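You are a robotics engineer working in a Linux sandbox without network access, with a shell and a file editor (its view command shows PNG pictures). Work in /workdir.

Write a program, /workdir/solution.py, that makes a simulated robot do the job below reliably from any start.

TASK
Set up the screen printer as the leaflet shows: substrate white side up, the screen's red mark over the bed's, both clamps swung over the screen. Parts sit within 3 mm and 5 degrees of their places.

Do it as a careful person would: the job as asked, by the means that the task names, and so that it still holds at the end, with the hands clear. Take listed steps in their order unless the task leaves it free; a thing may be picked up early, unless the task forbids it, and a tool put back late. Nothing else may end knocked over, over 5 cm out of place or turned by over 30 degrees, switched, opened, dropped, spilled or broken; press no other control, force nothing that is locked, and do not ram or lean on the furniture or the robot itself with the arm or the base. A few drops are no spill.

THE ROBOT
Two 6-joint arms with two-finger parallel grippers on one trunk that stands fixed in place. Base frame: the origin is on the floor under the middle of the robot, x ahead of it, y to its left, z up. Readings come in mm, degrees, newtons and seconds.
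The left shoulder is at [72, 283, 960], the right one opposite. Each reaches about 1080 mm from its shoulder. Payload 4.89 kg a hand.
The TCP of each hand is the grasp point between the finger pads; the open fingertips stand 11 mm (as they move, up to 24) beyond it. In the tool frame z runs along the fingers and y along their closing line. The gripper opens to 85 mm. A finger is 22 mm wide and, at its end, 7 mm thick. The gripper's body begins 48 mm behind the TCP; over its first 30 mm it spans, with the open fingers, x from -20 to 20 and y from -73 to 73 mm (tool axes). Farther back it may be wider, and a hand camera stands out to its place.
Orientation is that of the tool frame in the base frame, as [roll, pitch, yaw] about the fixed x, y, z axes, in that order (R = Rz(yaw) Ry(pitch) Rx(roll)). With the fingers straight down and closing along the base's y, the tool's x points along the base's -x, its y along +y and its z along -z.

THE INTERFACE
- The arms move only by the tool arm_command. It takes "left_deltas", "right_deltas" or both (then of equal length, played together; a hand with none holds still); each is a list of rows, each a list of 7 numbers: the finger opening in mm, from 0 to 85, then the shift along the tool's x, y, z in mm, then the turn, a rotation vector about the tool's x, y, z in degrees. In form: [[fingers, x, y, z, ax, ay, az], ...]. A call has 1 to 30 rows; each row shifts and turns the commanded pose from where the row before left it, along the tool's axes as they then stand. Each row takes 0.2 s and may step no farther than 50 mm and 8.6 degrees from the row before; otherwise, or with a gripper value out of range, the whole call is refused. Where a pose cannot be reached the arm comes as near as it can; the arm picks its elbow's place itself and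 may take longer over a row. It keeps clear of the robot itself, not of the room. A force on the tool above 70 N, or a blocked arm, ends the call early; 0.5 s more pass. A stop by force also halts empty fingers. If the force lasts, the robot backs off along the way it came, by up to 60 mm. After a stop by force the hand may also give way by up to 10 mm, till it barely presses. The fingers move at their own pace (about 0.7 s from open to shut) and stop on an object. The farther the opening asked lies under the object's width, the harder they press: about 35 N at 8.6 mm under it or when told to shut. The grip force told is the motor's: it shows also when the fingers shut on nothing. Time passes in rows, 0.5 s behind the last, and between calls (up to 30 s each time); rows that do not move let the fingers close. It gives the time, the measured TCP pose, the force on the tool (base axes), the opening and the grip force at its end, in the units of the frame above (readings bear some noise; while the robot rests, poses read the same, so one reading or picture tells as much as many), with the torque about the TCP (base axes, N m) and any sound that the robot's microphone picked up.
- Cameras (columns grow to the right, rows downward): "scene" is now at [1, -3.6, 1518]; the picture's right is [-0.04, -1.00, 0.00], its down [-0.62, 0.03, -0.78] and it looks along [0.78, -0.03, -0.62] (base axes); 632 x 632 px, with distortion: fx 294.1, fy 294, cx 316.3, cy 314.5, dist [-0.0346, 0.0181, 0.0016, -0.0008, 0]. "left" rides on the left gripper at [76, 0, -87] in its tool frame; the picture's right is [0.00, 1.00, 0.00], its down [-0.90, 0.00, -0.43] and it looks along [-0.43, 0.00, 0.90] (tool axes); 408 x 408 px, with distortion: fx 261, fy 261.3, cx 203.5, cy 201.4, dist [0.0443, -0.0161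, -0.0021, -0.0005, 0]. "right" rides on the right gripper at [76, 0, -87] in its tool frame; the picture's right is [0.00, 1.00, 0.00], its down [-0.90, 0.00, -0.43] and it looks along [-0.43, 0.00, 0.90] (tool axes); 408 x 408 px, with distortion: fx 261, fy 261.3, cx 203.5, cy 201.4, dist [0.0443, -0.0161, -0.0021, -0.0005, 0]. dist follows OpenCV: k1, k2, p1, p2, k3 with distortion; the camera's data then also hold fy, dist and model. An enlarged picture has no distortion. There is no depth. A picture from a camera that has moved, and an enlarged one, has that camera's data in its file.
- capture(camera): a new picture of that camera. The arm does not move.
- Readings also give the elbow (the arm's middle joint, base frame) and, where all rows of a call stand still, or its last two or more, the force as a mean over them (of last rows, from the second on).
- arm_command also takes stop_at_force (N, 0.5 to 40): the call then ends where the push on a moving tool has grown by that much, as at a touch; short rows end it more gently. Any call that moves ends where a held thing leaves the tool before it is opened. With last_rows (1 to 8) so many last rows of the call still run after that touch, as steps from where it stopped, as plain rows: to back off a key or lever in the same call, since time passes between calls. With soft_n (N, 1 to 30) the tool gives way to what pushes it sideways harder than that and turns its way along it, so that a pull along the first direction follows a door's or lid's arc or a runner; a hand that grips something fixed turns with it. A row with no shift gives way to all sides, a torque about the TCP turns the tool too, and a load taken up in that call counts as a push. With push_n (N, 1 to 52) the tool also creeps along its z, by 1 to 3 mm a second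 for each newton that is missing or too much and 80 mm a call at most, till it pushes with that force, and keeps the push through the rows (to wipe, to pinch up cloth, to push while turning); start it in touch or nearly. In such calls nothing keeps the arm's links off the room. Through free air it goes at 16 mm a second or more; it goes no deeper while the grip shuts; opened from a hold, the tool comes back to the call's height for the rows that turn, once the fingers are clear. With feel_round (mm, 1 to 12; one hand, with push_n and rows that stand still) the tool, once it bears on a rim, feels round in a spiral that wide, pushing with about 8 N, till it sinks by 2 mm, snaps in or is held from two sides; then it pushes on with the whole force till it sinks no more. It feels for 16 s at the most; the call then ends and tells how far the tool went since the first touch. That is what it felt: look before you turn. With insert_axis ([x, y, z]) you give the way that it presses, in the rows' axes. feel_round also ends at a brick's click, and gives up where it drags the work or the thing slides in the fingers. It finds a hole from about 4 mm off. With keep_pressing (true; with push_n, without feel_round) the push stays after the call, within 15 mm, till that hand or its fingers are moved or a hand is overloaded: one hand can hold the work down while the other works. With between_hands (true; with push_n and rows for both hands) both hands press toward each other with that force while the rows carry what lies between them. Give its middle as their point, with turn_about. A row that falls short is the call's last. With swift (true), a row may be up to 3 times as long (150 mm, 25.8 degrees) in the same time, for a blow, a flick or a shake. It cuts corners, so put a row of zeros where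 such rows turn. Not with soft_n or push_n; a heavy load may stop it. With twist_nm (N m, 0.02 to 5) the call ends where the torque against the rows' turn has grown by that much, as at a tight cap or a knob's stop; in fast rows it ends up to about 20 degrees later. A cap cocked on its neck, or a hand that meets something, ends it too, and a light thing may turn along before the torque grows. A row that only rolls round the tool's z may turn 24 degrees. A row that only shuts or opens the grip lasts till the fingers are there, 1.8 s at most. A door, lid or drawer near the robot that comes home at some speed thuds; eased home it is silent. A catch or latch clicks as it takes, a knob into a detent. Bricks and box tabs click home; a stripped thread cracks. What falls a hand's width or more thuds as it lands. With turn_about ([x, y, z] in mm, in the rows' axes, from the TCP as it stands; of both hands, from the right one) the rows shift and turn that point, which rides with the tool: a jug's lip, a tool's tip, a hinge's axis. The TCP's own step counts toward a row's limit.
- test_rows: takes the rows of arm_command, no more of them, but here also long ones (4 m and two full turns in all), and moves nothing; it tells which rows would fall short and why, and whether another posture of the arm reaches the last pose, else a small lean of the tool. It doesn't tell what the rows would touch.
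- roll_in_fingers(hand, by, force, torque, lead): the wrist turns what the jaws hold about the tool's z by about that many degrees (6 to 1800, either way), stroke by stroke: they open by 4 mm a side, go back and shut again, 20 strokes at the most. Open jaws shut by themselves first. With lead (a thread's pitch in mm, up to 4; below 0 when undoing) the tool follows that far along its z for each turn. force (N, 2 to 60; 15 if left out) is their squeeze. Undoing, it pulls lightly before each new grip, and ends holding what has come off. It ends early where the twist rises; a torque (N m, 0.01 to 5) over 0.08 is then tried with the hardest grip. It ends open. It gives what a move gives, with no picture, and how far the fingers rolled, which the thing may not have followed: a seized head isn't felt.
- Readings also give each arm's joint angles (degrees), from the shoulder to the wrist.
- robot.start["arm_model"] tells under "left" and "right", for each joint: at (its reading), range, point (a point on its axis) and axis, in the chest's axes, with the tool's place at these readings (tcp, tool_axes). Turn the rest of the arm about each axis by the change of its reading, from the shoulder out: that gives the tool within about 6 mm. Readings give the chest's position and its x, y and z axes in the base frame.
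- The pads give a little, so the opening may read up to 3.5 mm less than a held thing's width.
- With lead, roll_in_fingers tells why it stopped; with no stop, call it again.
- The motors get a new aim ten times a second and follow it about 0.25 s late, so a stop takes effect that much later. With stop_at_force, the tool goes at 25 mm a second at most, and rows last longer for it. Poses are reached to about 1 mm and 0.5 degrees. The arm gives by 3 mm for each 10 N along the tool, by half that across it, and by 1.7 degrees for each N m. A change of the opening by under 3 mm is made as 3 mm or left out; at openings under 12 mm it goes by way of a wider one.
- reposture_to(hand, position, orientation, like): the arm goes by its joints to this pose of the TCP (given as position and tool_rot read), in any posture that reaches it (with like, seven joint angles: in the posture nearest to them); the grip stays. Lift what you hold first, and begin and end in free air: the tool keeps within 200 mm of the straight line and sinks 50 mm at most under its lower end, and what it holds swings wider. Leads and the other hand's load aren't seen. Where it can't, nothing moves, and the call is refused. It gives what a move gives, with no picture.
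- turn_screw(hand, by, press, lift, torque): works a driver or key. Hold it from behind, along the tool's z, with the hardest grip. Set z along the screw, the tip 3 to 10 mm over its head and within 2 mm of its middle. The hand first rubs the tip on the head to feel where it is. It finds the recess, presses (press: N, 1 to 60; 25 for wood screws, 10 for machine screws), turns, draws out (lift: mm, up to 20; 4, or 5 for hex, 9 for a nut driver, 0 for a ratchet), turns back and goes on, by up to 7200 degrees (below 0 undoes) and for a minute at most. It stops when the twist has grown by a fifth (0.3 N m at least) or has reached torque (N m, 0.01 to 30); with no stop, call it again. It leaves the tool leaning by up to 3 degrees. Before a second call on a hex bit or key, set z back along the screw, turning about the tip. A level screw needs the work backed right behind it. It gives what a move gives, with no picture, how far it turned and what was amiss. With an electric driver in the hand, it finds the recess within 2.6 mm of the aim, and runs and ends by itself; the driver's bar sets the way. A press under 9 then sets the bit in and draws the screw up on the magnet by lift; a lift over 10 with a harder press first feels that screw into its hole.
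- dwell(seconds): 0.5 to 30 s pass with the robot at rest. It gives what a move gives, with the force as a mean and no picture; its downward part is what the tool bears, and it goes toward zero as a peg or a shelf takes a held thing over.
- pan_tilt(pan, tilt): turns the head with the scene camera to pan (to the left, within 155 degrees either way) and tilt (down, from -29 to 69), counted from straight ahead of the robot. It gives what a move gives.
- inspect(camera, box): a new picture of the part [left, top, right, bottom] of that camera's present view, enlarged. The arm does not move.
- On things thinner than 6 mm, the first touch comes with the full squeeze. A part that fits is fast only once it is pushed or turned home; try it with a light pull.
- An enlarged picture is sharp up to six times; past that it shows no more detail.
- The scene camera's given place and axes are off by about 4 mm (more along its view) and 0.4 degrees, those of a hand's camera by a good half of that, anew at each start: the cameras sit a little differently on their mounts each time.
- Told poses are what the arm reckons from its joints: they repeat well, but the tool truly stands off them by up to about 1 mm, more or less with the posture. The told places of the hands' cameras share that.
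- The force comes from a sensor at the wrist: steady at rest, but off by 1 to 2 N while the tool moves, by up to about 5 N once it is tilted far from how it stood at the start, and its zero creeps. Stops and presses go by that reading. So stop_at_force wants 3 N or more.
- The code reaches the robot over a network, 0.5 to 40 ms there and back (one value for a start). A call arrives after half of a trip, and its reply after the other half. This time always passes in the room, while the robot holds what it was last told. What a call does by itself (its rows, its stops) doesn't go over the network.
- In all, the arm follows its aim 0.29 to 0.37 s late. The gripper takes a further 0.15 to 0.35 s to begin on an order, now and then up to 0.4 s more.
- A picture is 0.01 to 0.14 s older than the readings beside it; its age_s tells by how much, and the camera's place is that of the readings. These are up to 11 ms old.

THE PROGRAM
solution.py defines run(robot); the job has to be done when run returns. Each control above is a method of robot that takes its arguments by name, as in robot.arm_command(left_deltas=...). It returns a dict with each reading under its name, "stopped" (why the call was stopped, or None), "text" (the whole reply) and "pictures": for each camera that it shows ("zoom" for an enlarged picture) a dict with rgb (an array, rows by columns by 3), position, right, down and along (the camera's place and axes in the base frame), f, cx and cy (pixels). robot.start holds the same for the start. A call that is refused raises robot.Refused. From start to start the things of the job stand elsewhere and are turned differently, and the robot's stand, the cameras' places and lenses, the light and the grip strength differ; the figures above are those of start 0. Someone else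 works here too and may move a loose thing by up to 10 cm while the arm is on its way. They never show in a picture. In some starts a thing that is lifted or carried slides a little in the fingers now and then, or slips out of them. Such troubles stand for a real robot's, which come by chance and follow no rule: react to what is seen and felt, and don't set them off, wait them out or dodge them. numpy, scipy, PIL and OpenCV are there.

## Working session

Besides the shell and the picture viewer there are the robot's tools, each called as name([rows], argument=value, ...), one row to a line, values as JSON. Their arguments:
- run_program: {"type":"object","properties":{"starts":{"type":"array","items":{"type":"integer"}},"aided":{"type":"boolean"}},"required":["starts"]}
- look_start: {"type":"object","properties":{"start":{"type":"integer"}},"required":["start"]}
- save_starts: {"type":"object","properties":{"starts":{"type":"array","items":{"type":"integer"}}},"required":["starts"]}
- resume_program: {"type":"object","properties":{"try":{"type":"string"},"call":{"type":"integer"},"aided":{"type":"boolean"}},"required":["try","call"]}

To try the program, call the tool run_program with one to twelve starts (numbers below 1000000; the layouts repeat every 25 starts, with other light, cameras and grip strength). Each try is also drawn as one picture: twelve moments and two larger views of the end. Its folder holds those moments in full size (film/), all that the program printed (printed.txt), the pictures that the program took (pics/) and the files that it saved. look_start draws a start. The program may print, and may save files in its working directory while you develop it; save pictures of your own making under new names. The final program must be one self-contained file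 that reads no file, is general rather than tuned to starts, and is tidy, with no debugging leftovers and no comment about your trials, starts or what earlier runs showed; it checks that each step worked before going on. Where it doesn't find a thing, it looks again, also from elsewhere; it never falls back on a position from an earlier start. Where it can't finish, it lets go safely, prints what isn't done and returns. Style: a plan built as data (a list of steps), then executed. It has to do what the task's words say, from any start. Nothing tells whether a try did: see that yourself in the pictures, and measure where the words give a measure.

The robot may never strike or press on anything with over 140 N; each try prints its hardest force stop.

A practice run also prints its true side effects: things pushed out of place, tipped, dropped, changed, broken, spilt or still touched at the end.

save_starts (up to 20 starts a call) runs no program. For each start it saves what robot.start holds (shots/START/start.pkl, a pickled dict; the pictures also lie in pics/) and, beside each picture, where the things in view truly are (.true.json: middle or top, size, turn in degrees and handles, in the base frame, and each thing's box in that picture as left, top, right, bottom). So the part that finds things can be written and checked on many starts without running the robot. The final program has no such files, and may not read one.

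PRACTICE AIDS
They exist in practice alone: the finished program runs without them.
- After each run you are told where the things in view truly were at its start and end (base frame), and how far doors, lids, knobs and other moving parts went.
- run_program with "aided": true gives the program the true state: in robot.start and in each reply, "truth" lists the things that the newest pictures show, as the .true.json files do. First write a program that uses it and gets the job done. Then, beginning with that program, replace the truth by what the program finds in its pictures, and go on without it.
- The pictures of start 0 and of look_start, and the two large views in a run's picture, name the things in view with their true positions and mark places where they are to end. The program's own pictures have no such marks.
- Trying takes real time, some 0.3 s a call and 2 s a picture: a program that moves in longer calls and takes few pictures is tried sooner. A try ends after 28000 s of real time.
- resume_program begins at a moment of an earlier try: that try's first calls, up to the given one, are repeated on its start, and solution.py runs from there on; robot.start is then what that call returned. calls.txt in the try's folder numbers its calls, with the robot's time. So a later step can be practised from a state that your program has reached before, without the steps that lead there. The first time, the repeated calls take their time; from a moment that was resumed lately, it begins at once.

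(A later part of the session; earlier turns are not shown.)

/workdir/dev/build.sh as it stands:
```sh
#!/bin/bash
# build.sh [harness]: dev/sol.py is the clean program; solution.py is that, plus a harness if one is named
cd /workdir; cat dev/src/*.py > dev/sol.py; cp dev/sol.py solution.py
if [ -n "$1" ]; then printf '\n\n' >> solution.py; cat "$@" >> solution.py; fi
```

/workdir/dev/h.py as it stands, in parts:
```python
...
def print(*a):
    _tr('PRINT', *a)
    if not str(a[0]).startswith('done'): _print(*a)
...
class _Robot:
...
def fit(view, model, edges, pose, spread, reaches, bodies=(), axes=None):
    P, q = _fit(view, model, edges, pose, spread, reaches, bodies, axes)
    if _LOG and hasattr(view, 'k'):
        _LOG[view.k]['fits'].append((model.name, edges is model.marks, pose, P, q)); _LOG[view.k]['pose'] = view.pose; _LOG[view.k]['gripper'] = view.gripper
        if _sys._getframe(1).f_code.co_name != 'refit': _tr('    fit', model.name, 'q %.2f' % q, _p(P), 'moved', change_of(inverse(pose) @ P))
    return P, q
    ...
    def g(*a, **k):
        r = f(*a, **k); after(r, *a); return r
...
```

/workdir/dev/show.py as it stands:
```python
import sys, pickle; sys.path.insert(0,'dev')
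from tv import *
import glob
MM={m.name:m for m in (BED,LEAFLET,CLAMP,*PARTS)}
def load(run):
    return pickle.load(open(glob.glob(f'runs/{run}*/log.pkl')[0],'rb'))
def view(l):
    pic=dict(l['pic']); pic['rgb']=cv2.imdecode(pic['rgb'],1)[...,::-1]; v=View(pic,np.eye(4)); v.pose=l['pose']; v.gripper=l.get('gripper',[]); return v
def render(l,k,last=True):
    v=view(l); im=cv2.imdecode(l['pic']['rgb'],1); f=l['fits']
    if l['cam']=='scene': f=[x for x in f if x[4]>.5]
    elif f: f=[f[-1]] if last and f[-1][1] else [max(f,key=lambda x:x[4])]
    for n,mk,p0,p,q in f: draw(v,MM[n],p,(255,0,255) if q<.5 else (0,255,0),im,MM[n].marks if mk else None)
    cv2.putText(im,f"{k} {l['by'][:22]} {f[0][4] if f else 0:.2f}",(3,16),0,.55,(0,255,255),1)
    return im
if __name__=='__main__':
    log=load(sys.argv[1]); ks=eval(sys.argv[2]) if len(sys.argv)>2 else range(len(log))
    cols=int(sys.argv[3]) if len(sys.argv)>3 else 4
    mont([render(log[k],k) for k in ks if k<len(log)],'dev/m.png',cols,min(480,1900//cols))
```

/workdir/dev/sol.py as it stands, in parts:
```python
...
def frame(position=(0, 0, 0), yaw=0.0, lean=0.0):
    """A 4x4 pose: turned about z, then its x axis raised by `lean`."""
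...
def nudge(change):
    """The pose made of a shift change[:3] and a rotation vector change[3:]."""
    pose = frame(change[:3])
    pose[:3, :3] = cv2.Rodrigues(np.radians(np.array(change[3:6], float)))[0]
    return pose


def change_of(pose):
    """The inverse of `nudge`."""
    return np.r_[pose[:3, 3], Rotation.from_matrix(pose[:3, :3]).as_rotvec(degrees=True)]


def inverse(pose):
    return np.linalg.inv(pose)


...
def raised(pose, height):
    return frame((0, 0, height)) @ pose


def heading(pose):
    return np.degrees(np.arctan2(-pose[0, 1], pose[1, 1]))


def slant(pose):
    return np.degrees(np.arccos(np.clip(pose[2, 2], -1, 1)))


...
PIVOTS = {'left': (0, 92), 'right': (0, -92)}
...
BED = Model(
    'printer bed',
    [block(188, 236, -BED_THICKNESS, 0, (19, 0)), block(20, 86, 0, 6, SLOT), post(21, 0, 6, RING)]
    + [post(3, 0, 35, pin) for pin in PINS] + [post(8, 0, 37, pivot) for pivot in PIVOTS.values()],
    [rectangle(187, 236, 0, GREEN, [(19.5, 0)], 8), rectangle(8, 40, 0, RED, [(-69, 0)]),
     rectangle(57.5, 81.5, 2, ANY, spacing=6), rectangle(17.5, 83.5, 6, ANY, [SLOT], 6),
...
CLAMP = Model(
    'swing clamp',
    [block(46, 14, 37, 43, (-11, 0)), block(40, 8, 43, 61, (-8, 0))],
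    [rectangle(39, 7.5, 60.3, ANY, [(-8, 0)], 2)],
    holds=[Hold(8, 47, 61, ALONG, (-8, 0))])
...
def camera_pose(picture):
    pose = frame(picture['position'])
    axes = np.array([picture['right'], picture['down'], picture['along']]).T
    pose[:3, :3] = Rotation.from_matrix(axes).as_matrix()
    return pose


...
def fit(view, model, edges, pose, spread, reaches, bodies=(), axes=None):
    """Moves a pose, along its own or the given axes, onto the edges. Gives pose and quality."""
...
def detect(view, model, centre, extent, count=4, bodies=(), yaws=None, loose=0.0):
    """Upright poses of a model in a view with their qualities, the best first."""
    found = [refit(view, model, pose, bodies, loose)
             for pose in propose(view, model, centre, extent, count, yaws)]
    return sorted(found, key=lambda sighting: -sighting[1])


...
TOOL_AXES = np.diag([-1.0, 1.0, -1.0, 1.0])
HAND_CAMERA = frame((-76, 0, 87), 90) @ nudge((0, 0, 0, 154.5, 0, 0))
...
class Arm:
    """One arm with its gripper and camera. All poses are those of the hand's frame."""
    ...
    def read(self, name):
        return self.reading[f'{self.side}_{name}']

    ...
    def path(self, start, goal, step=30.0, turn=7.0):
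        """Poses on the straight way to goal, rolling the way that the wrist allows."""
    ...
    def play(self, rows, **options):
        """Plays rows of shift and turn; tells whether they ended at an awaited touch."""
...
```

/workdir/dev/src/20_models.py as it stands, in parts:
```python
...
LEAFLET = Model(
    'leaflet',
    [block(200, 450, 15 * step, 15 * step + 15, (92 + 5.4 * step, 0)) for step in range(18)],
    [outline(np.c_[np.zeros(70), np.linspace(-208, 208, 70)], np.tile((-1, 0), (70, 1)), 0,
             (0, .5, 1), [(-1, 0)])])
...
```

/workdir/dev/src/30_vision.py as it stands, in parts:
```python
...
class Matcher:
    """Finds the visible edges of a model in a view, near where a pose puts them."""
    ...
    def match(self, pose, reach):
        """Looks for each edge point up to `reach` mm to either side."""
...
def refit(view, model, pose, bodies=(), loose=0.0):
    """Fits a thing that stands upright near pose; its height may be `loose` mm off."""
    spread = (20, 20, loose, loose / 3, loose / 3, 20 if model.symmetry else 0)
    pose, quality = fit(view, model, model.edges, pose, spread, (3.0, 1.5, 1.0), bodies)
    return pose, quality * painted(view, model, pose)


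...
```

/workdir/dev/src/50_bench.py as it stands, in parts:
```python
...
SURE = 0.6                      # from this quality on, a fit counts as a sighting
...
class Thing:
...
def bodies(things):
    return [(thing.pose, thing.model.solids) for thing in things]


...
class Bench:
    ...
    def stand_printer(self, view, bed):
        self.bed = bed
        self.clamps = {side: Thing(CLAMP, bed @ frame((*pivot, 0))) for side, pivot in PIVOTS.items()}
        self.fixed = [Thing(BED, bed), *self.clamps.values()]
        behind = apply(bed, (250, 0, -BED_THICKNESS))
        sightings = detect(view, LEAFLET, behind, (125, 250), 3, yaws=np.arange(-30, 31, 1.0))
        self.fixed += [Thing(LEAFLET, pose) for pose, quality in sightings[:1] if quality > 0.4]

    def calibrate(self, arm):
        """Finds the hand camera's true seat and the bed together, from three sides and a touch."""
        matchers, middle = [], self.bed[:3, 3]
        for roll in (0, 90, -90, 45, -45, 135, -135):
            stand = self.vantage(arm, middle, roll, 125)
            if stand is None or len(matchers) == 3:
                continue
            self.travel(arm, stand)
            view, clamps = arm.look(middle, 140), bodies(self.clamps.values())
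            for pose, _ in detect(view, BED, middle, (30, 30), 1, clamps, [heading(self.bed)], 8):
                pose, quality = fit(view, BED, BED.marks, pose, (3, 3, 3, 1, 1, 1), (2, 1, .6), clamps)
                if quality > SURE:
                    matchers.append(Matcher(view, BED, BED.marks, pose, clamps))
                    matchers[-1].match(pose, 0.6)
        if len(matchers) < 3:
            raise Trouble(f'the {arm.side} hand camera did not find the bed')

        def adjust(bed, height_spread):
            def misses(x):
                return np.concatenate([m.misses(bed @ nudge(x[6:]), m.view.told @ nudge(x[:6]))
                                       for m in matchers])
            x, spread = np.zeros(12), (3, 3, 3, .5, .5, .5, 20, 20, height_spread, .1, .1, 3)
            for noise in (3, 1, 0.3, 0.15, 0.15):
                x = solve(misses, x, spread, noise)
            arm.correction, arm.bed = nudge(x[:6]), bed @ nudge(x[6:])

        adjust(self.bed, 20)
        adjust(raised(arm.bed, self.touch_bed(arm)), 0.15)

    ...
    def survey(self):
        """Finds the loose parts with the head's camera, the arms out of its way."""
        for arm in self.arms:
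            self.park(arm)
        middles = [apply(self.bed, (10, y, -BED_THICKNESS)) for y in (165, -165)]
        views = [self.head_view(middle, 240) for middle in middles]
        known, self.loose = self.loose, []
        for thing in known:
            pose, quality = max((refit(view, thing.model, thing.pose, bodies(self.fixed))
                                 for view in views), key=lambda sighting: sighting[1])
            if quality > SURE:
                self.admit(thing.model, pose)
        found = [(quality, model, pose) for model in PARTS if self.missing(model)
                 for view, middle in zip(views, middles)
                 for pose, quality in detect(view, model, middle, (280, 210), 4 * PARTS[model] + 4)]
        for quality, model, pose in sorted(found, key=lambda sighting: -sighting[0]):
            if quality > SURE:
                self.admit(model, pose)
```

View /workdir/dev/m.png

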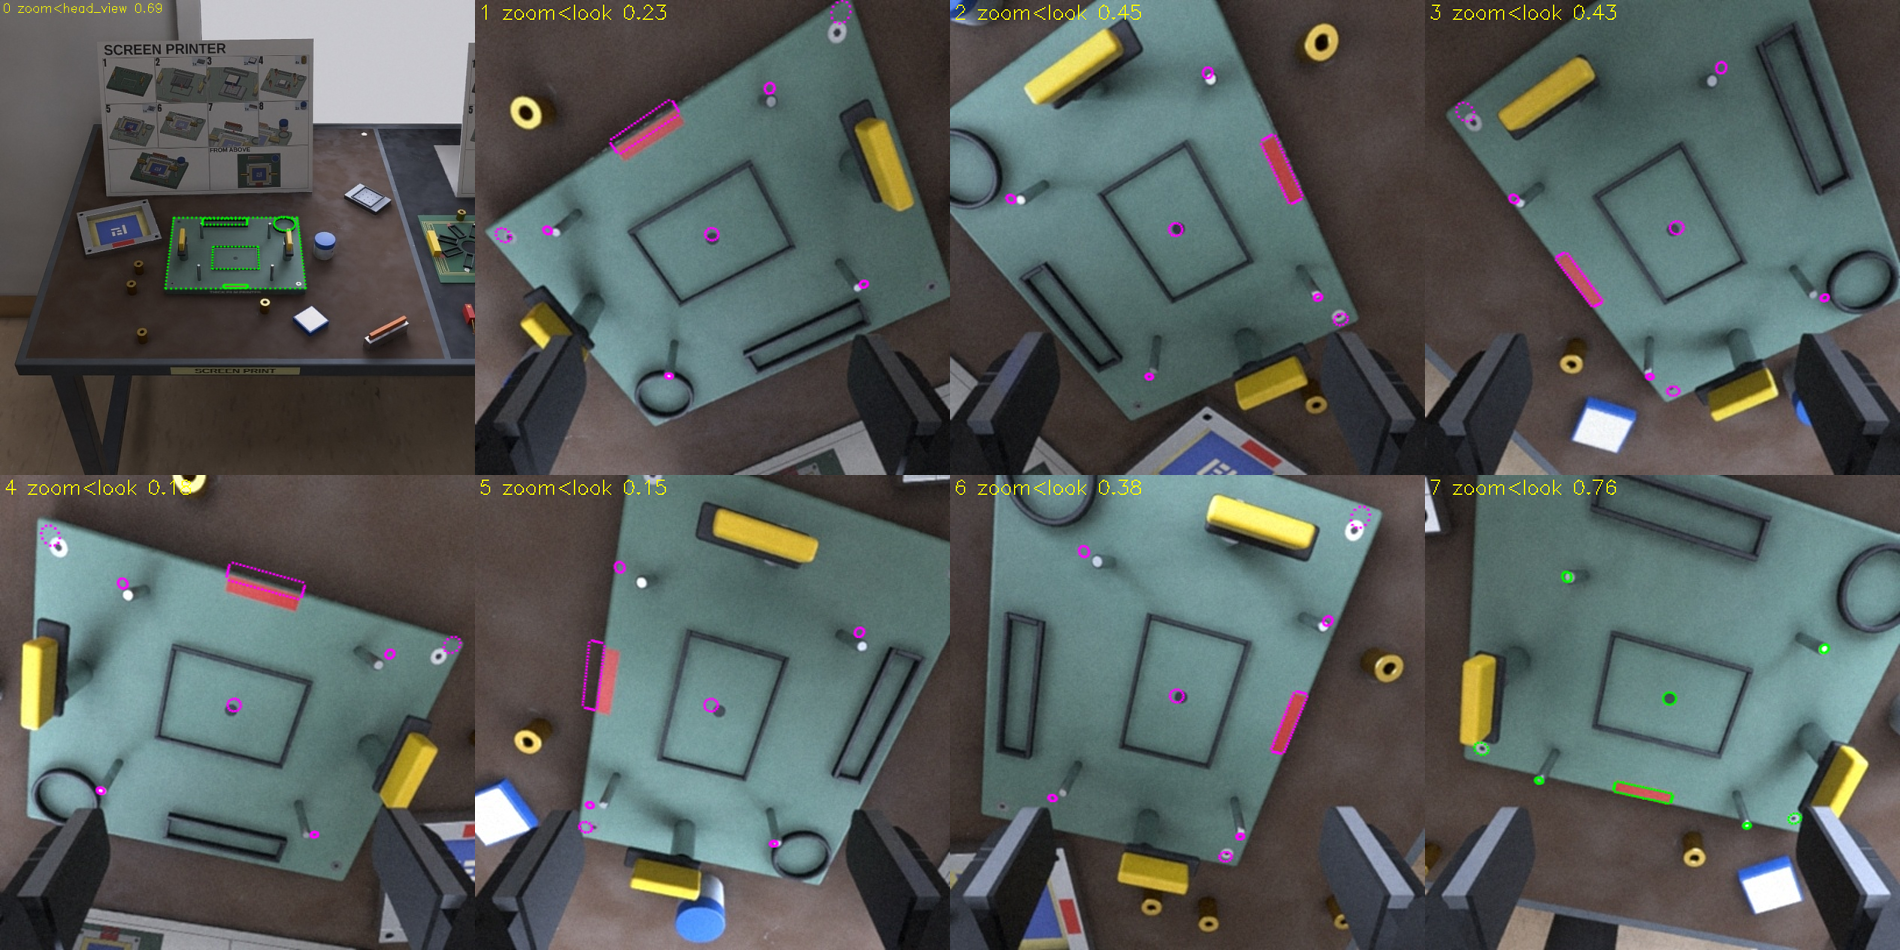

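```bash
cd /workdir && cat > dev/t1.py <<'E'
from show import *
log=load('007'); B=frame((785,0,756))
v=view(log[0])
for n,mk,p0,p,q in log[0]['fits']: print(n,p0[:3,3],p[:3,3],round(slant(p),1),round(q,2))
cl=[(B@frame((*p,0)),CLAMP.solids) for p in PIVOTS.values()]
for l in log[1:]:
    v=view(l); s=''; t0=time.time()
    for rise in range(-16,17,4):
        p,q0=detect(v,BED,(780,3,756+rise),(30,30),1,cl,[0.],4)[0]
        p,q=fit(v,BED,BED.marks,p,(4,4,4,1,1,1),(3,2,1,.6),cl)
        s+=f' {q0:.2f}/{q:.2f}@{p[2,3]:.1f}'
    print(s,round(time.time()-t0,1))
E
cd dev; cd ..; PYTHONPATH=dev python dev/t1.py
```

```text
Traceback (most recent call last):
  File "/workdir/dev/t1.py", line 1, in <module>
    from show import *
  File "/workdir/dev/show.py", line 2, in <module>
    from tv import *
  File "/workdir/dev/tv.py", line 2, in <module>
    from sol import *
  File "/workdir/dev/sol.py", line 10, in <module>
    import cv2
ModuleNotFoundError: No module named 'cv2'
```

```bash
cd /workdir && python dev/t1.py
```

```text
printer bed [795.1   2.4 750. ] [779.7   2.9 765.4] 1.0 0.69
printer bed [735.1   2.4 750. ] [720.8   2.7 766.1] 1.1 0.23
printer bed [779.7   2.9 765.4] [779.9   2.9 765.4] 0.0 0.68
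leaflet [985.9  55.2 749.4] [985.9  55.2 749.4] 0.0 0.0
leaflet [989.9 -36.8 749.4] [989.9 -36.8 749.4] 0.0 0.0
leaflet [981.9 147.2 749.4] [981.9 147.2 749.4] 0.0 0.0
 0.46/0.97@752.3 0.45/0.97@752.3 0.57/0.97@752.3 0.63/0.97@752.4 0.47/0.97@752.4 0.44/0.97@752.3 0.37/0.28@757.5 0.41/0.21@764.6 0.30/0.25@767.5 1.4
 0.48/0.98@752.1 0.49/0.95@752.1 0.50/0.95@752.2 0.58/0.97@752.2 0.61/0.97@752.2 0.44/0.99@752.3 0.44/0.97@752.3 0.37/0.22@759.3 0.35/0.15@768.3 1.4
 0.41/0.70@751.0 0.49/0.92@752.4 0.48/0.92@752.4 0.48/0.92@752.5 0.62/0.92@752.5 0.58/0.92@752.5 0.47/0.44@763.5 0.50/0.44@763.5 0.35/0.41@771.3 1.3
 0.45/0.96@751.8 0.47/0.96@751.8 0.60/0.97@751.9 0.63/0.97@751.9 0.67/0.98@751.9 0.50/0.97@751.9 0.36/0.98@752.0 0.33/0.13@767.4 0.29/0.15@769.4 1.4
 0.44/0.36@740.2 0.45/0.84@752.0 0.51/0.82@752.0 0.61/0.86@752.1 0.60/0.89@752.1 0.47/0.88@752.2 0.45/0.89@752.6 0.39/0.18@764.9 0.31/0.14@768.7 1.4
 0.48/0.42@742.5 0.52/0.40@744.2 0.43/1.00@751.6 0.62/0.99@751.9 0.62/0.99@751.9 0.45/0.99@752.0 0.42/0.42@758.7 0.44/0.44@758.4 0.40/0.39@768.1 1.4
 0.45/0.44@742.4 0.43/0.95@752.1 0.58/0.95@752.3 0.53/0.96@752.3 0.59/0.97@752.3 0.51/0.97@752.3 0.47/0.97@752.3 0.37/0.39@767.0 0.32/0.35@774.0 1.3
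```

```bash
cd /workdir && python - <<'E'
p='dev/src/20_models.py'; s=open(p).read()
s=s.replace("(92 + 5.4 * step, 0)","(100 + 5.4 * step, 0)")
open(p,'w').write(s)
p='dev/src/50_bench.py'; s=open(p).read()
s=s.replace("self.fixed += [Thing(LEAFLET, pose) for pose, quality in sightings[:1] if quality > 0.4]",
"self.fixed += [Thing(LEAFLET, pose @ frame((-7, 0, 0)))\n                       for pose, quality in sightings[:1] if quality > 0.4]")
a=s.index("            for pose, _ in detect(view, BED, middle, (30, 30)"); b=s.index("        if len(matchers) < 3:")
s=s[:a]+'''            fits = [fit(view, BED, BED.marks, pose, (4, 4, 4, 1, 1, 1), (3, 2, 1, 0.6), clamps)
                    for rise in range(-24, 25, 8)
                    for pose, _ in detect(view, BED, middle + (0, 0, rise), (35, 35), 1, clamps,
                                          [heading(self.bed)], loose=4)]
            pose, quality = best_of(fits)
            if quality > SURE:
                matchers.append(Matcher(view, BED, BED.marks, pose, clamps))
                matchers[-1].match(pose, 0.6)
'''+s[b:]
s=s.replace('''            pose, quality = max((refit(view, thing.model, thing.pose, bodies(self.fixed))
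                                 for view in views), key=lambda sighting: sighting[1])
''','''            pose, quality = best_of(refit(view, thing.model, thing.pose, bodies(self.fixed))
                                    for view in views)
''')
open(p,'w').write(s)
p='dev/src/30_vision.py'; s=open(p).read()
s=s.rstrip('\n')+'''


def best_of(sightings):
    return max(sightings, key=lambda sighting: sighting[1], default=(None, 0.0))


'''
open(p,'w').write(s)
p='dev/h.py'; s=open(p).read()
s=s.replace("if _sys._getframe(1).f_code.co_name != 'refit':","if _sys._getframe(1).f_code.co_name not in ('refit', 'calibrate', '<listcomp>', '<genexpr>'):")
open(p,'w').write(s)
E
dev/build.sh dev/h.py
```

```text
(no output)
```

run_program(starts=[5])

```text
start 5: the program ran to its end; ended at 126 s after 63 calls; force stops 0; side effects: none; picture: runs/008_start5/film.png
truly, at the start (base frame, mm): vacuum nest middle [970.0, -267.0, 746.0], turned -135.0 degrees; blank substrate middle [648.0, -123.0, 745.0], turned -143.0 degrees; spacer middle [674.0, -49.0, 751.0], turned -17.0 degrees; spacer middle [765.0, 170.0, 751.0], turned 24.0 degrees; spacer middle [716.0, 176.0, 751.0], turned 119.0 degrees; spacer middle [612.0, 146.0, 751.0], turned 18.0 degrees; printing screen middle [877.0, 223.0, 747.0], turned -72.0 degrees; squeegee middle [616.0, -239.0, 756.0], turned 121.0 degrees; paste pot middle [814.0, -162.0, 758.0], turned 13.0 degrees; left swing clamp middle [776.0, 92.0, 803.0], turned to 0.0 degrees (shut 0.0, open 90.0); right swing clamp middle [776.0, -92.0, 803.0], turned to 0.0 degrees (shut 0.0, open 90.0); red probe middle [649.0, -384.0, 749.0], turned 0.0 degrees; red probe middle [649.0, -426.0, 749.0], turned 0.0 degrees
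truly, at the end (base frame, mm): vacuum nest middle [785.0, -1.0, 762.0], turned -90.0 degrees; blank substrate middle [648.0, -123.0, 745.0], turned -143.0 degrees; spacer middle [674.0, -49.0, 751.0], turned -17.0 degrees; spacer middle [765.0, 170.0, 751.0], turned 24.0 degrees; spacer middle [716.0, 176.0, 751.0], turned 119.0 degrees; spacer middle [612.0, 146.0, 751.0], turned 18.0 degrees; printing screen middle [877.0, 223.0, 747.0], turned -72.0 degrees; squeegee middle [616.0, -239.0, 756.0], turned 121.0 degrees; paste pot middle [814.0, -162.0, 758.0], turned 13.0 degrees; red probe middle [649.0, -510.0, 749.0], turned 0.0 degrees; red probe middle [649.0, -468.0, 749.0], turned 0.0 degrees; thumb nut middle [660.0, -572.0, 747.0], turned -90.0 degrees; red probe middle [649.0, -426.0, 749.0], turned 0.0 degrees; red probe middle [649.0, -384.0, 749.0], turned 0.0 degrees; needle guard middle [660.0, -660.0, 753.0], turned -90.0 degrees
truly, parts that move: left swing clamp turns from 0 (shut) to 90 (open) degrees: 0 at the start, 0 to 0 on the way, 0 at the end; right swing clamp turns from 0 (shut) to 90 (open) degrees: 0 at the start, 0 to 0 on the way, 0 at the end
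substrate in the nest: no substrate is within reach
substrate in the nest: no substrate is within reach
substrate in the nest: no substrate is within reach
sim 125s cpu 27s pics 20
```

```bash
cd /workdir && cat runs/008_start5/trace.txt | cut -c1-250 | sed -n '10,200p'; python dev/show.py 008 'range(7,17)' 5
```

```text
[29s 5c]    cmd 12 l 14  [731.8, -0.6, 842.5] [-179.8, 0.0, 148.1] F [0.5, -0.2, 0.7] op 0.0 20.8  
[30s 5c]    cmd 13 l 2  [732.8, -0.7, 847.1] [-179.8, 0.0, 148.0] F [0.0, -0.1, 0.3] op 0.0 20.4  
[32s 5c]    cmd 14 l 4  [731.8, -0.5, 786.6] [179.7, -0.2, 148.0] F [0.4, 0.3, 0.3] op 0.0 20.2  
[34s 5c]    cmd 15 l 13 {'stop_at_force': 4.0} [731.5, -0.4, 778.9] [179.7, -0.2, 148.0] F [-0.1, 0.2, 1.3] op 0.0 20.2 stopped in row 7 (left hand): the force on the tool changed by as much as was asked; the commanded pose now lies on the row's line
[35s 5c]    cmd 16 l 5  [732.1, -0.7, 882.0] [-179.9, 0.2, 147.6] F [0.0, 0.4, 0.1] op 0.0 19.9  
[35s 5c] touch 1.9447195220739104 [784.09  -1.16 752.42   0.03   0.07  -0.24]
[35s 5c] CAL left [-0.48  0.61 -2.08 -0.06  0.2   0.15] bed [784.09  -1.16 754.36   0.05   0.12  -0.25]
[39s 5c]    cmd 17 l 17  [399.5, 519.6, 1079.6] [179.9, 0.0, 179.8] F [0.1, -0.2, 0.2] op 85.3 0.1  
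[44s 5c]    cmd 18 r 18  [779.3, 2.3, 889.7] [-179.8, 0.2, -149.5] F [-0.2, 0.7, 0.2] op 85.3 0.0  
[44s 6c]   pic 4 call 19 right zoom<look
[48s 7c]    cmd 20 r 14  [780.7, 2.8, 890.8] [-180.0, 0.0, -59.5] F [-0.8, 0.4, -0.1] op 85.3 0.1  
[48s 7c]   pic 5 call 21 right zoom<look
[55s 8c]    cmd 22 r 27  [780.8, 2.4, 890.7] [-179.7, 0.2, 120.5] F [0.4, 0.3, 0.5] op 85.3 0.0  
[55s 8c]   pic 6 call 23 right zoom<look
[60s 9c]    cmd 24 r 15  [730.8, 0.2, 849.6] [179.7, -0.1, -148.3] F [0.1, 0.7, 0.3] op 0.0 20.0  
[61s 9c]    cmd 25 r 2  [731.8, -0.9, 855.1] [-180.0, 0.3, -147.8] F [0.1, 0.4, -0.3] op 0.0 20.0  
[62s 9c]    cmd 26 r 4  [731.5, -0.8, 793.8] [179.7, -0.2, -148.4] F [-0.6, 0.3, 0.6] op 0.0 20.6  
[65s 9c]    cmd 27 r 13 {'stop_at_force': 4.0} [732.0, -1.2, 780.2] [-179.7, -0.1, -147.9] F [-0.8, 1.0, 1.1] op 0.0 19.8 stopped in row 12 (right hand): the force on the tool changed by as much as was asked; the commanded pose now lies on the row's 
[67s 9c]    cmd 28 r 5  [729.7, -0.5, 889.4] [179.9, 0.2, -147.9] F [-0.6, 0.2, 0.0] op 0.0 19.7  
[67s 9c] touch -4.3581665728322605 [783.44  -0.87 760.03  -0.06   0.08  -0.27]
[67s 9c] CAL right [ 0.69 -4.66  1.57  0.13  0.05 -0.02] bed [783.42  -0.89 755.68  -0.09   0.14  -0.28]
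[72s 10c]    cmd 29 r 17  [399.3, -517.9, 1080.7] [-179.9, 0.2, 179.8] F [-0.2, 0.2, 0.2] op 85.3 0.1  
[72s 10c]   pic 7 call 30 scene zoom<head_view
[72s 10c]   pic 8 call 31 scene zoom<head_view
[72s 25c] SURVEY [('spacer', 673, -49, 739, 0), ('te pot', 811, -161, 739, 0), ('spacer', 613, 145, 739, 0), ('spacer', 765, 167, 739, 0), ('ueegee', 615, -237, 739, 120), ('m nest', 963, -266, 739, 45), ('spacer', 717, 174, 739, 0), ('screen', 876, 
[72s 25c] TAKE vacuum nest right w 54 cost 6.7 from [ 962.34 -267.17  765.88    0.    -22.     44.84] to [783.48  -2.33 782.5    0.14 -21.91  89.72]
[91s 25c]    cmd 32 r 18  [961.1, -266.6, 869.9] [-179.9, 22.0, -135.3] F [0.3, 1.1, 0.0] op 68.4 0.1  
[91s 25c]   pic 9 call 33 right zoom<look
[91s 25c]     fit vacuum nest q 1.00 [ 968.58 -267.55  739.69   -0.03    0.02   44.99] moved [-0.39  0.03  0.63 -0.03  0.02 -0.04]
[93s 25c]    cmd 34 r 4  [967.9, -268.7, 787.6] [-180.0, 21.9, -134.8] F [-0.5, 0.7, 0.3] op 68.4 0.1  
[93s 25c]   pic 10 call 35 right zoom<look
[93s 25c]     fit vacuum nest q 1.00 [ 968.47 -267.46  740.06   -0.09    0.28   45.01] moved [-0.5  -0.01  0.37 -0.09  0.28  0.01]
[94s 25c]    cmd 36 r 2  [967.5, -268.6, 781.1] [-180.0, 21.9, -134.8] F [-0.4, 0.5, 0.1] op 68.4 0.1  
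[96s 25c]    cmd 37 r 6 {'stop_at_force': 5.0} [967.8, -268.6, 769.3] [-180.0, 21.2, -135.3] F [-0.3, 0.2, 0.5] op 68.4 0.1  
[97s 25c]    cmd 38 r 3 {'stop_at_force': 5.0} [967.8, -268.2, 767.0] [180.0, 21.9, -134.8] F [-0.6, 0.6, -0.2] op 68.4 0.2  
[99s 25c]    cmd 39 r 2  [967.5, -268.2, 767.2] [-179.9, 21.9, -134.8] F [-0.9, 0.6, 1.3] op 54.0 20.5  
[99s 25c]   pic 11 call 40 right zoom<look
[99s 25c]     fit vacuum nest q 1.00 [ 967.28 -266.49  739.92   -0.12    0.25   44.85] moved [-0.15  1.53 -0.13 -0.02 -0.03 -0.16]
[99s 25c]   held [-0.46  1.43 -0.3  -0.14  0.15 -0.28]
[101s 25c]    cmd 41 r 9  [966.7, -268.0, 872.2] [180.0, 21.9, -134.8] F [-0.3, 0.1, -1.6] op 54.0 20.3  
[104s 26c]    cmd 42 r 14  [785.0, -1.4, 886.5] [179.8, 22.1, -90.1] F [0.2, 0.5, -1.0] op 54.0 19.6  
[106s 26c]    cmd 43 r 7  [785.7, -3.3, 798.2] [179.8, 22.1, -90.1] F [-0.2, 0.8, -0.9] op 54.0 19.9  
[106s 26c]   pic 12 call 44 right zoom<look
[106s 26c]     fit vacuum nest q 0.90 [784.08  -1.15 771.3    0.14  -0.11  89.81] moved [ 0.99  0.13  0.37 -0.02 -0.15  0.15]
[106s 26c]   held [ 0.54  1.55 -0.31 -0.1  -0.01 -0.13]
[108s 26c]    cmd 45 r 3 {'stop_at_force': 8.0} [784.5, -1.9, 795.2] [179.8, 21.6, -90.1] F [-0.1, 0.5, -0.9] op 54.0 20.0  
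[109s 26c]    cmd 46 r 3 {'stop_at_force': 8.0} [785.3, -3.9, 791.6] [-179.7, 22.1, -89.9] F [-0.1, 0.6, -0.6] op 54.0 20.1  
[110s 26c]    cmd 47 r 2 {'stop_at_force': 8.0} [784.3, -2.4, 790.4] [179.8, 22.1, -90.1] F [-0.1, 1.3, -0.6] op 54.0 20.0  
[111s 26c]    cmd 48 r 2 {'stop_at_force': 8.0} [785.5, -2.6, 790.1] [179.8, 21.6, -90.1] F [-0.3, 0.7, -1.0] op 54.0 20.0  
[112s 26c]    cmd 49 r 2 {'stop_at_force': 8.0} [785.5, -3.6, 788.7] [179.8, 22.1, -90.6] F [-0.3, 0.7, -0.9] op 54.0 20.3  
[113s 26c]    cmd 50 r 2 {'stop_at_force': 8.0} [784.3, -2.4, 787.3] [179.8, 21.6, -90.1] F [-0.3, 0.8, -1.6] op 54.0 20.4  
[114s 26c]    cmd 51 r 2 {'stop_at_force': 8.0} [785.4, -3.2, 788.2] [179.8, 22.1, -90.1] F [0.0, 0.5, -1.4] op 54.0 20.4  
[114s 26c]   settled [ 0.37 -0.26  0.62  0.2   0.    0.09]
[116s 26c]    cmd 52 r 7 {'stop_at_force': 5.0} [784.9, -3.4, 783.6] [179.8, 22.0, -90.1] F [0.8, 0.8, -1.2] op 54.0 19.7 stopped in row 6 (right hand): the force on the tool changed by as much as was asked; the commanded pose now lies on the row's l
[117s 26c]    cmd 53 r 2  [784.9, -3.2, 784.6] [179.8, 22.0, -90.1] F [-0.7, 0.6, -0.1] op 68.4 0.1  
[119s 26c]    cmd 54 r 6  [785.0, -3.2, 809.2] [179.8, 22.0, -90.1] F [0.5, 0.9, -0.3] op 68.4 0.1  
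[120s 26c]    cmd 55 r 4  [784.7, -2.8, 889.1] [179.8, 22.0, -90.1] F [-0.4, 0.5, 0.1] op 68.4 0.1  
[120s 26c]   pic 13 call 56 right zoom<look
[120s 26c]     fit vacuum nest q 0.97 [783.3   -0.62 756.26  -0.     0.08  89.67] moved [-0.31  0.01  0.58 -0.    0.08 -0.03]
[120s 26c] PRINT done: nest in the bed's frame
[125s 26c]    cmd 57 r 20  [398.9, -518.1, 1082.0] [-179.9, -0.3, -179.8] F [-0.2, 1.1, 0.3] op 68.4 0.1  
[125s 26c]   pic 14 call 58 scene zoom<head_view
[125s 26c]   pic 15 call 59 scene zoom<head_view
[125s 26c] SURVEY [('spacer', 674, -49, 739, 0), ('te pot', 811, -161, 739, 0), ('spacer', 613, 145, 739, 0), ('spacer', 765, 167, 739, 0), ('ueegee', 615, -237, 739, 120), ('spacer', 717, 174, 739, 0), ('screen', 876, 219, 739, 18), ('strate', 648, 
[125s 26c] PRINT substrate in the nest: no substrate is within reach
[125s 26c]   pic 16 call 60 scene zoom<head_view
[125s 26c]   pic 17 call 61 scene zoom<head_view
[125s 26c] SURVEY [('spacer', 673, -49, 739, 0), ('te pot', 811, -161, 739, 0), ('spacer', 613, 145, 739, 0), ('spacer', 765, 167, 739, 0), ('ueegee', 614, -237, 739, 120), ('spacer', 717, 174, 739, 0), ('screen', 876, 219, 739, 18), ('strate', 648, 
[125s 27c] PRINT substrate in the nest: no substrate is within reach
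[125s 27c]   pic 18 call 62 scene zoom<head_view
[125s 27c]   pic 19 call 63 scene zoom<head_view
[125s 27c] SURVEY [('spacer', 673, -49, 739, 0), ('te pot', 811, -161, 739, 0), ('spacer', 613, 145, 739, 0), ('spacer', 765, 167, 739, 0), ('ueegee', 614, -237, 739, 120), ('spacer', 717, 174, 739, 0), ('screen', 876, 219, 739, 18), ('strate', 648, 
[125s 27c] PRINT substrate in the nest: no substrate is within reach
```

View /workdir/dev/m.png

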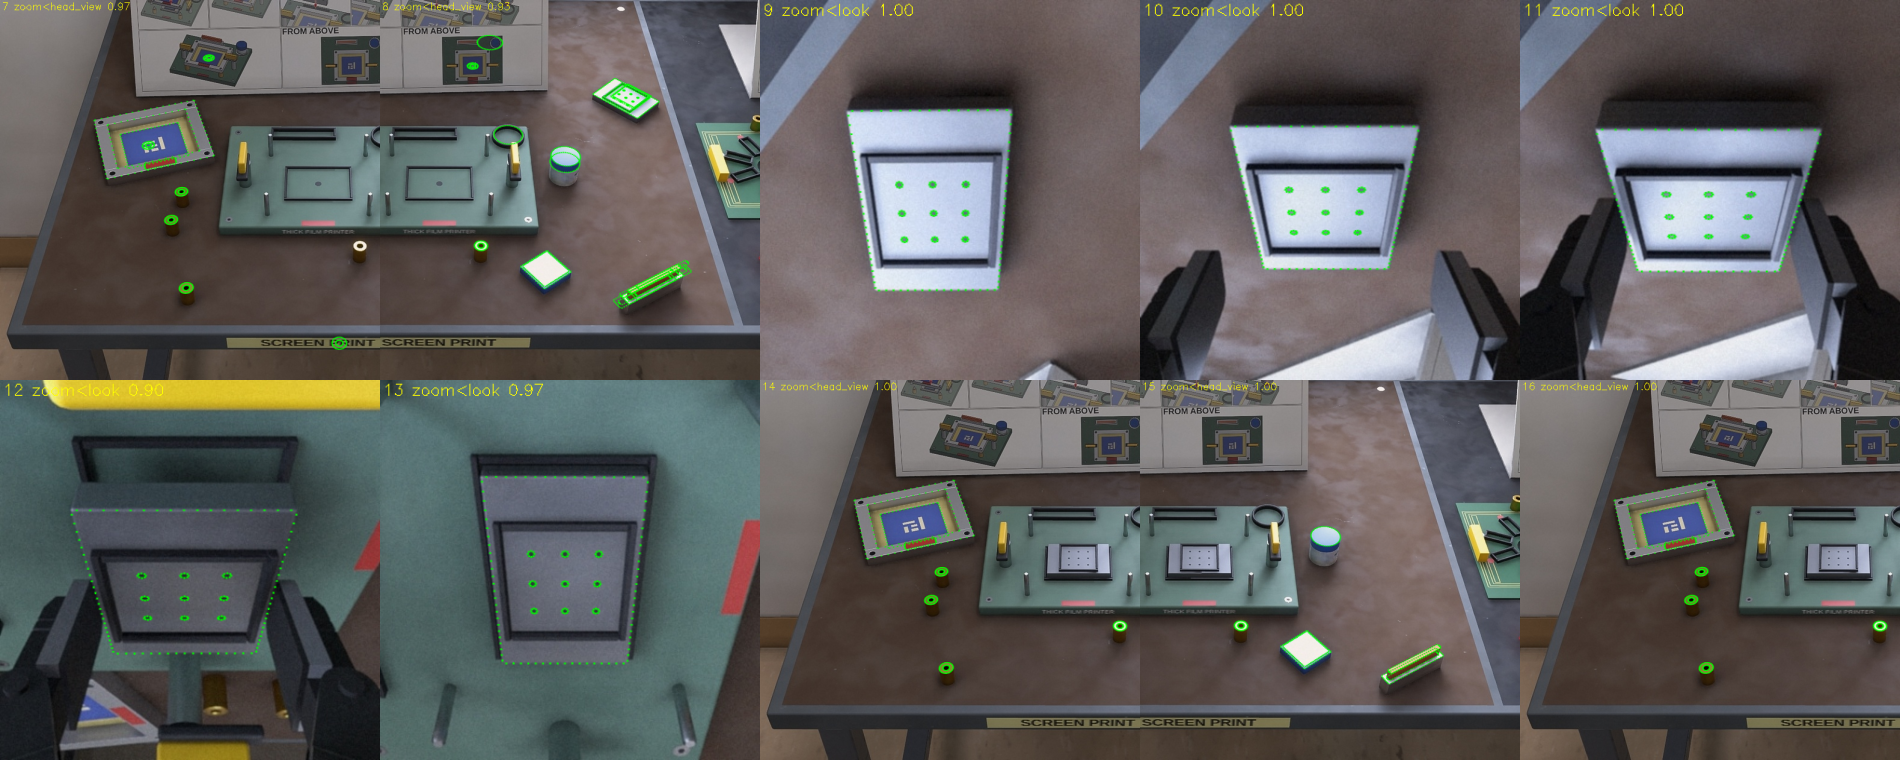

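```bash
cd /workdir && cat > dev/e4.py <<'E'
def run(robot):
    import pickle
    out=[]
    arm=Arm(robot,'right'); 
    for s in ('left','right'):
        a=Arm(robot,s); print(s,change_of(inverse(a.pose)@camera_pose(robot.start['pictures'][s])@inverse(HAND_CAMERA)).round(2))
    aim=[arm.pose]
    def go(goal,tag,step=30,still=1,**kw):
        poses=arm.path(aim[0],goal,step); tools=[p@TOOL_AXES for p in (aim[0],*poses,*[poses[-1]]*still)]
        arm.play([change_of(inverse(a)@b) for a,b in zip(tools,tools[1:])],**kw); aim[0]=goal
        out.append((tag,goal,arm.pose,arm.read('joint angles')))
    P=frame((785,-60,900),60,15); go(P,'start')
    for ax,st in ((0,.3),(1,.3),(2,.3),(5,.15)):
        for k in [1]*7+[-1]*9:
            d=np.zeros(6); d[ax]=st*k; g=aim[0].copy(); N=nudge(d); g[:3,:3]=N[:3,:3]@g[:3,:3]; g[:3,3]+=d[:3]; go(g,f'ax{ax}',still=0)
    for rep in range(2):
      for off in ((0,0,10),(0,0,3),(3,3,3),(-3,-3,3)):
        go(frame(off)@P,'up'); go(P,f'from{off}')
    go(raised(P,10),'up'); go(P,'slow',1.5,stop_at_force=8.)
    arm.reading=robot.dwell(seconds=3); out.append(('dwell',P,arm.pose,arm.read('joint angles')))
    for dy in (.2,.4,.6,.8,1.0):
        go(raised(P,10),'up'); go(frame((dy,dy,0))@P,f'dy{dy}')
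    pickle.dump(out,open('st.pkl','wb'))
E
dev/build.sh dev/e4.py
```

```text
(no output)
```

run_program(starts=[5], aided=true)

```text
start 5: the program ran to its end; ended at 87 s after 94 calls; force stops 0; side effects: none; picture: runs/009_start5/film.png
truly, at the start (base frame, mm): vacuum nest middle [970.0, -267.0, 746.0], turned -135.0 degrees; blank substrate middle [648.0, -123.0, 745.0], turned -143.0 degrees; spacer middle [674.0, -49.0, 751.0], turned -17.0 degrees; spacer middle [765.0, 170.0, 751.0], turned 24.0 degrees; spacer middle [716.0, 176.0, 751.0], turned 119.0 degrees; spacer middle [612.0, 146.0, 751.0], turned 18.0 degrees; printing screen middle [877.0, 223.0, 747.0], turned -72.0 degrees; squeegee middle [616.0, -239.0, 756.0], turned 121.0 degrees; paste pot middle [814.0, -162.0, 758.0], turned 13.0 degrees; left swing clamp middle [776.0, 92.0, 803.0], turned to 0.0 degrees (shut 0.0, open 90.0); right swing clamp middle [776.0, -92.0, 803.0], turned to 0.0 degrees (shut 0.0, open 90.0); red probe middle [649.0, -384.0, 749.0], turned 0.0 degrees; red probe middle [649.0, -426.0, 749.0], turned 0.0 degrees
truly, at the end (base frame, mm): vacuum nest middle [970.0, -267.0, 746.0], turned -135.0 degrees; blank substrate middle [648.0, -123.0, 745.0], turned -143.0 degrees; spacer middle [674.0, -49.0, 751.0], turned -17.0 degrees; spacer middle [765.0, 170.0, 751.0], turned 24.0 degrees; spacer middle [716.0, 176.0, 751.0], turned 119.0 degrees; spacer middle [612.0, 146.0, 751.0], turned 18.0 degrees; printing screen middle [877.0, 223.0, 747.0], turned -72.0 degrees; squeegee middle [616.0, -239.0, 756.0], turned 121.0 degrees; paste pot middle [814.0, -162.0, 758.0], turned 13.0 degrees; right swing clamp middle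 [776.0, -92.0, 803.0], turned to 0.0 degrees (shut 0.0, open 90.0); left swing clamp middle [776.0, 92.0, 803.0], turned to 0.0 degrees (shut 0.0, open 90.0); screen printer leaflet middle [1082.0, 56.0, 873.0], turned -88.0 degrees; red probe middle [649.0, -384.0, 749.0], turned 0.0 degrees; probe board middle [830.0, -431.0, 751.0], turned 0.0 degrees; red probe middle [649.0, -426.0, 749.0], turned 0.0 degrees
truly, parts that move: left swing clamp turns from 0 (shut) to 90 (open) degrees: 0 at the start, 0 to 0 on the way, 0 at the end; right swing clamp turns from 0 (shut) to 90 (open) degrees: 0 at the start, 0 to 0 on the way, 0 at the end
left [ 0.04 -0.77 -1.64 -0.04  0.11 -0.09]
right [-1.48  0.59  0.33 -0.06  0.05 -0.07]
```

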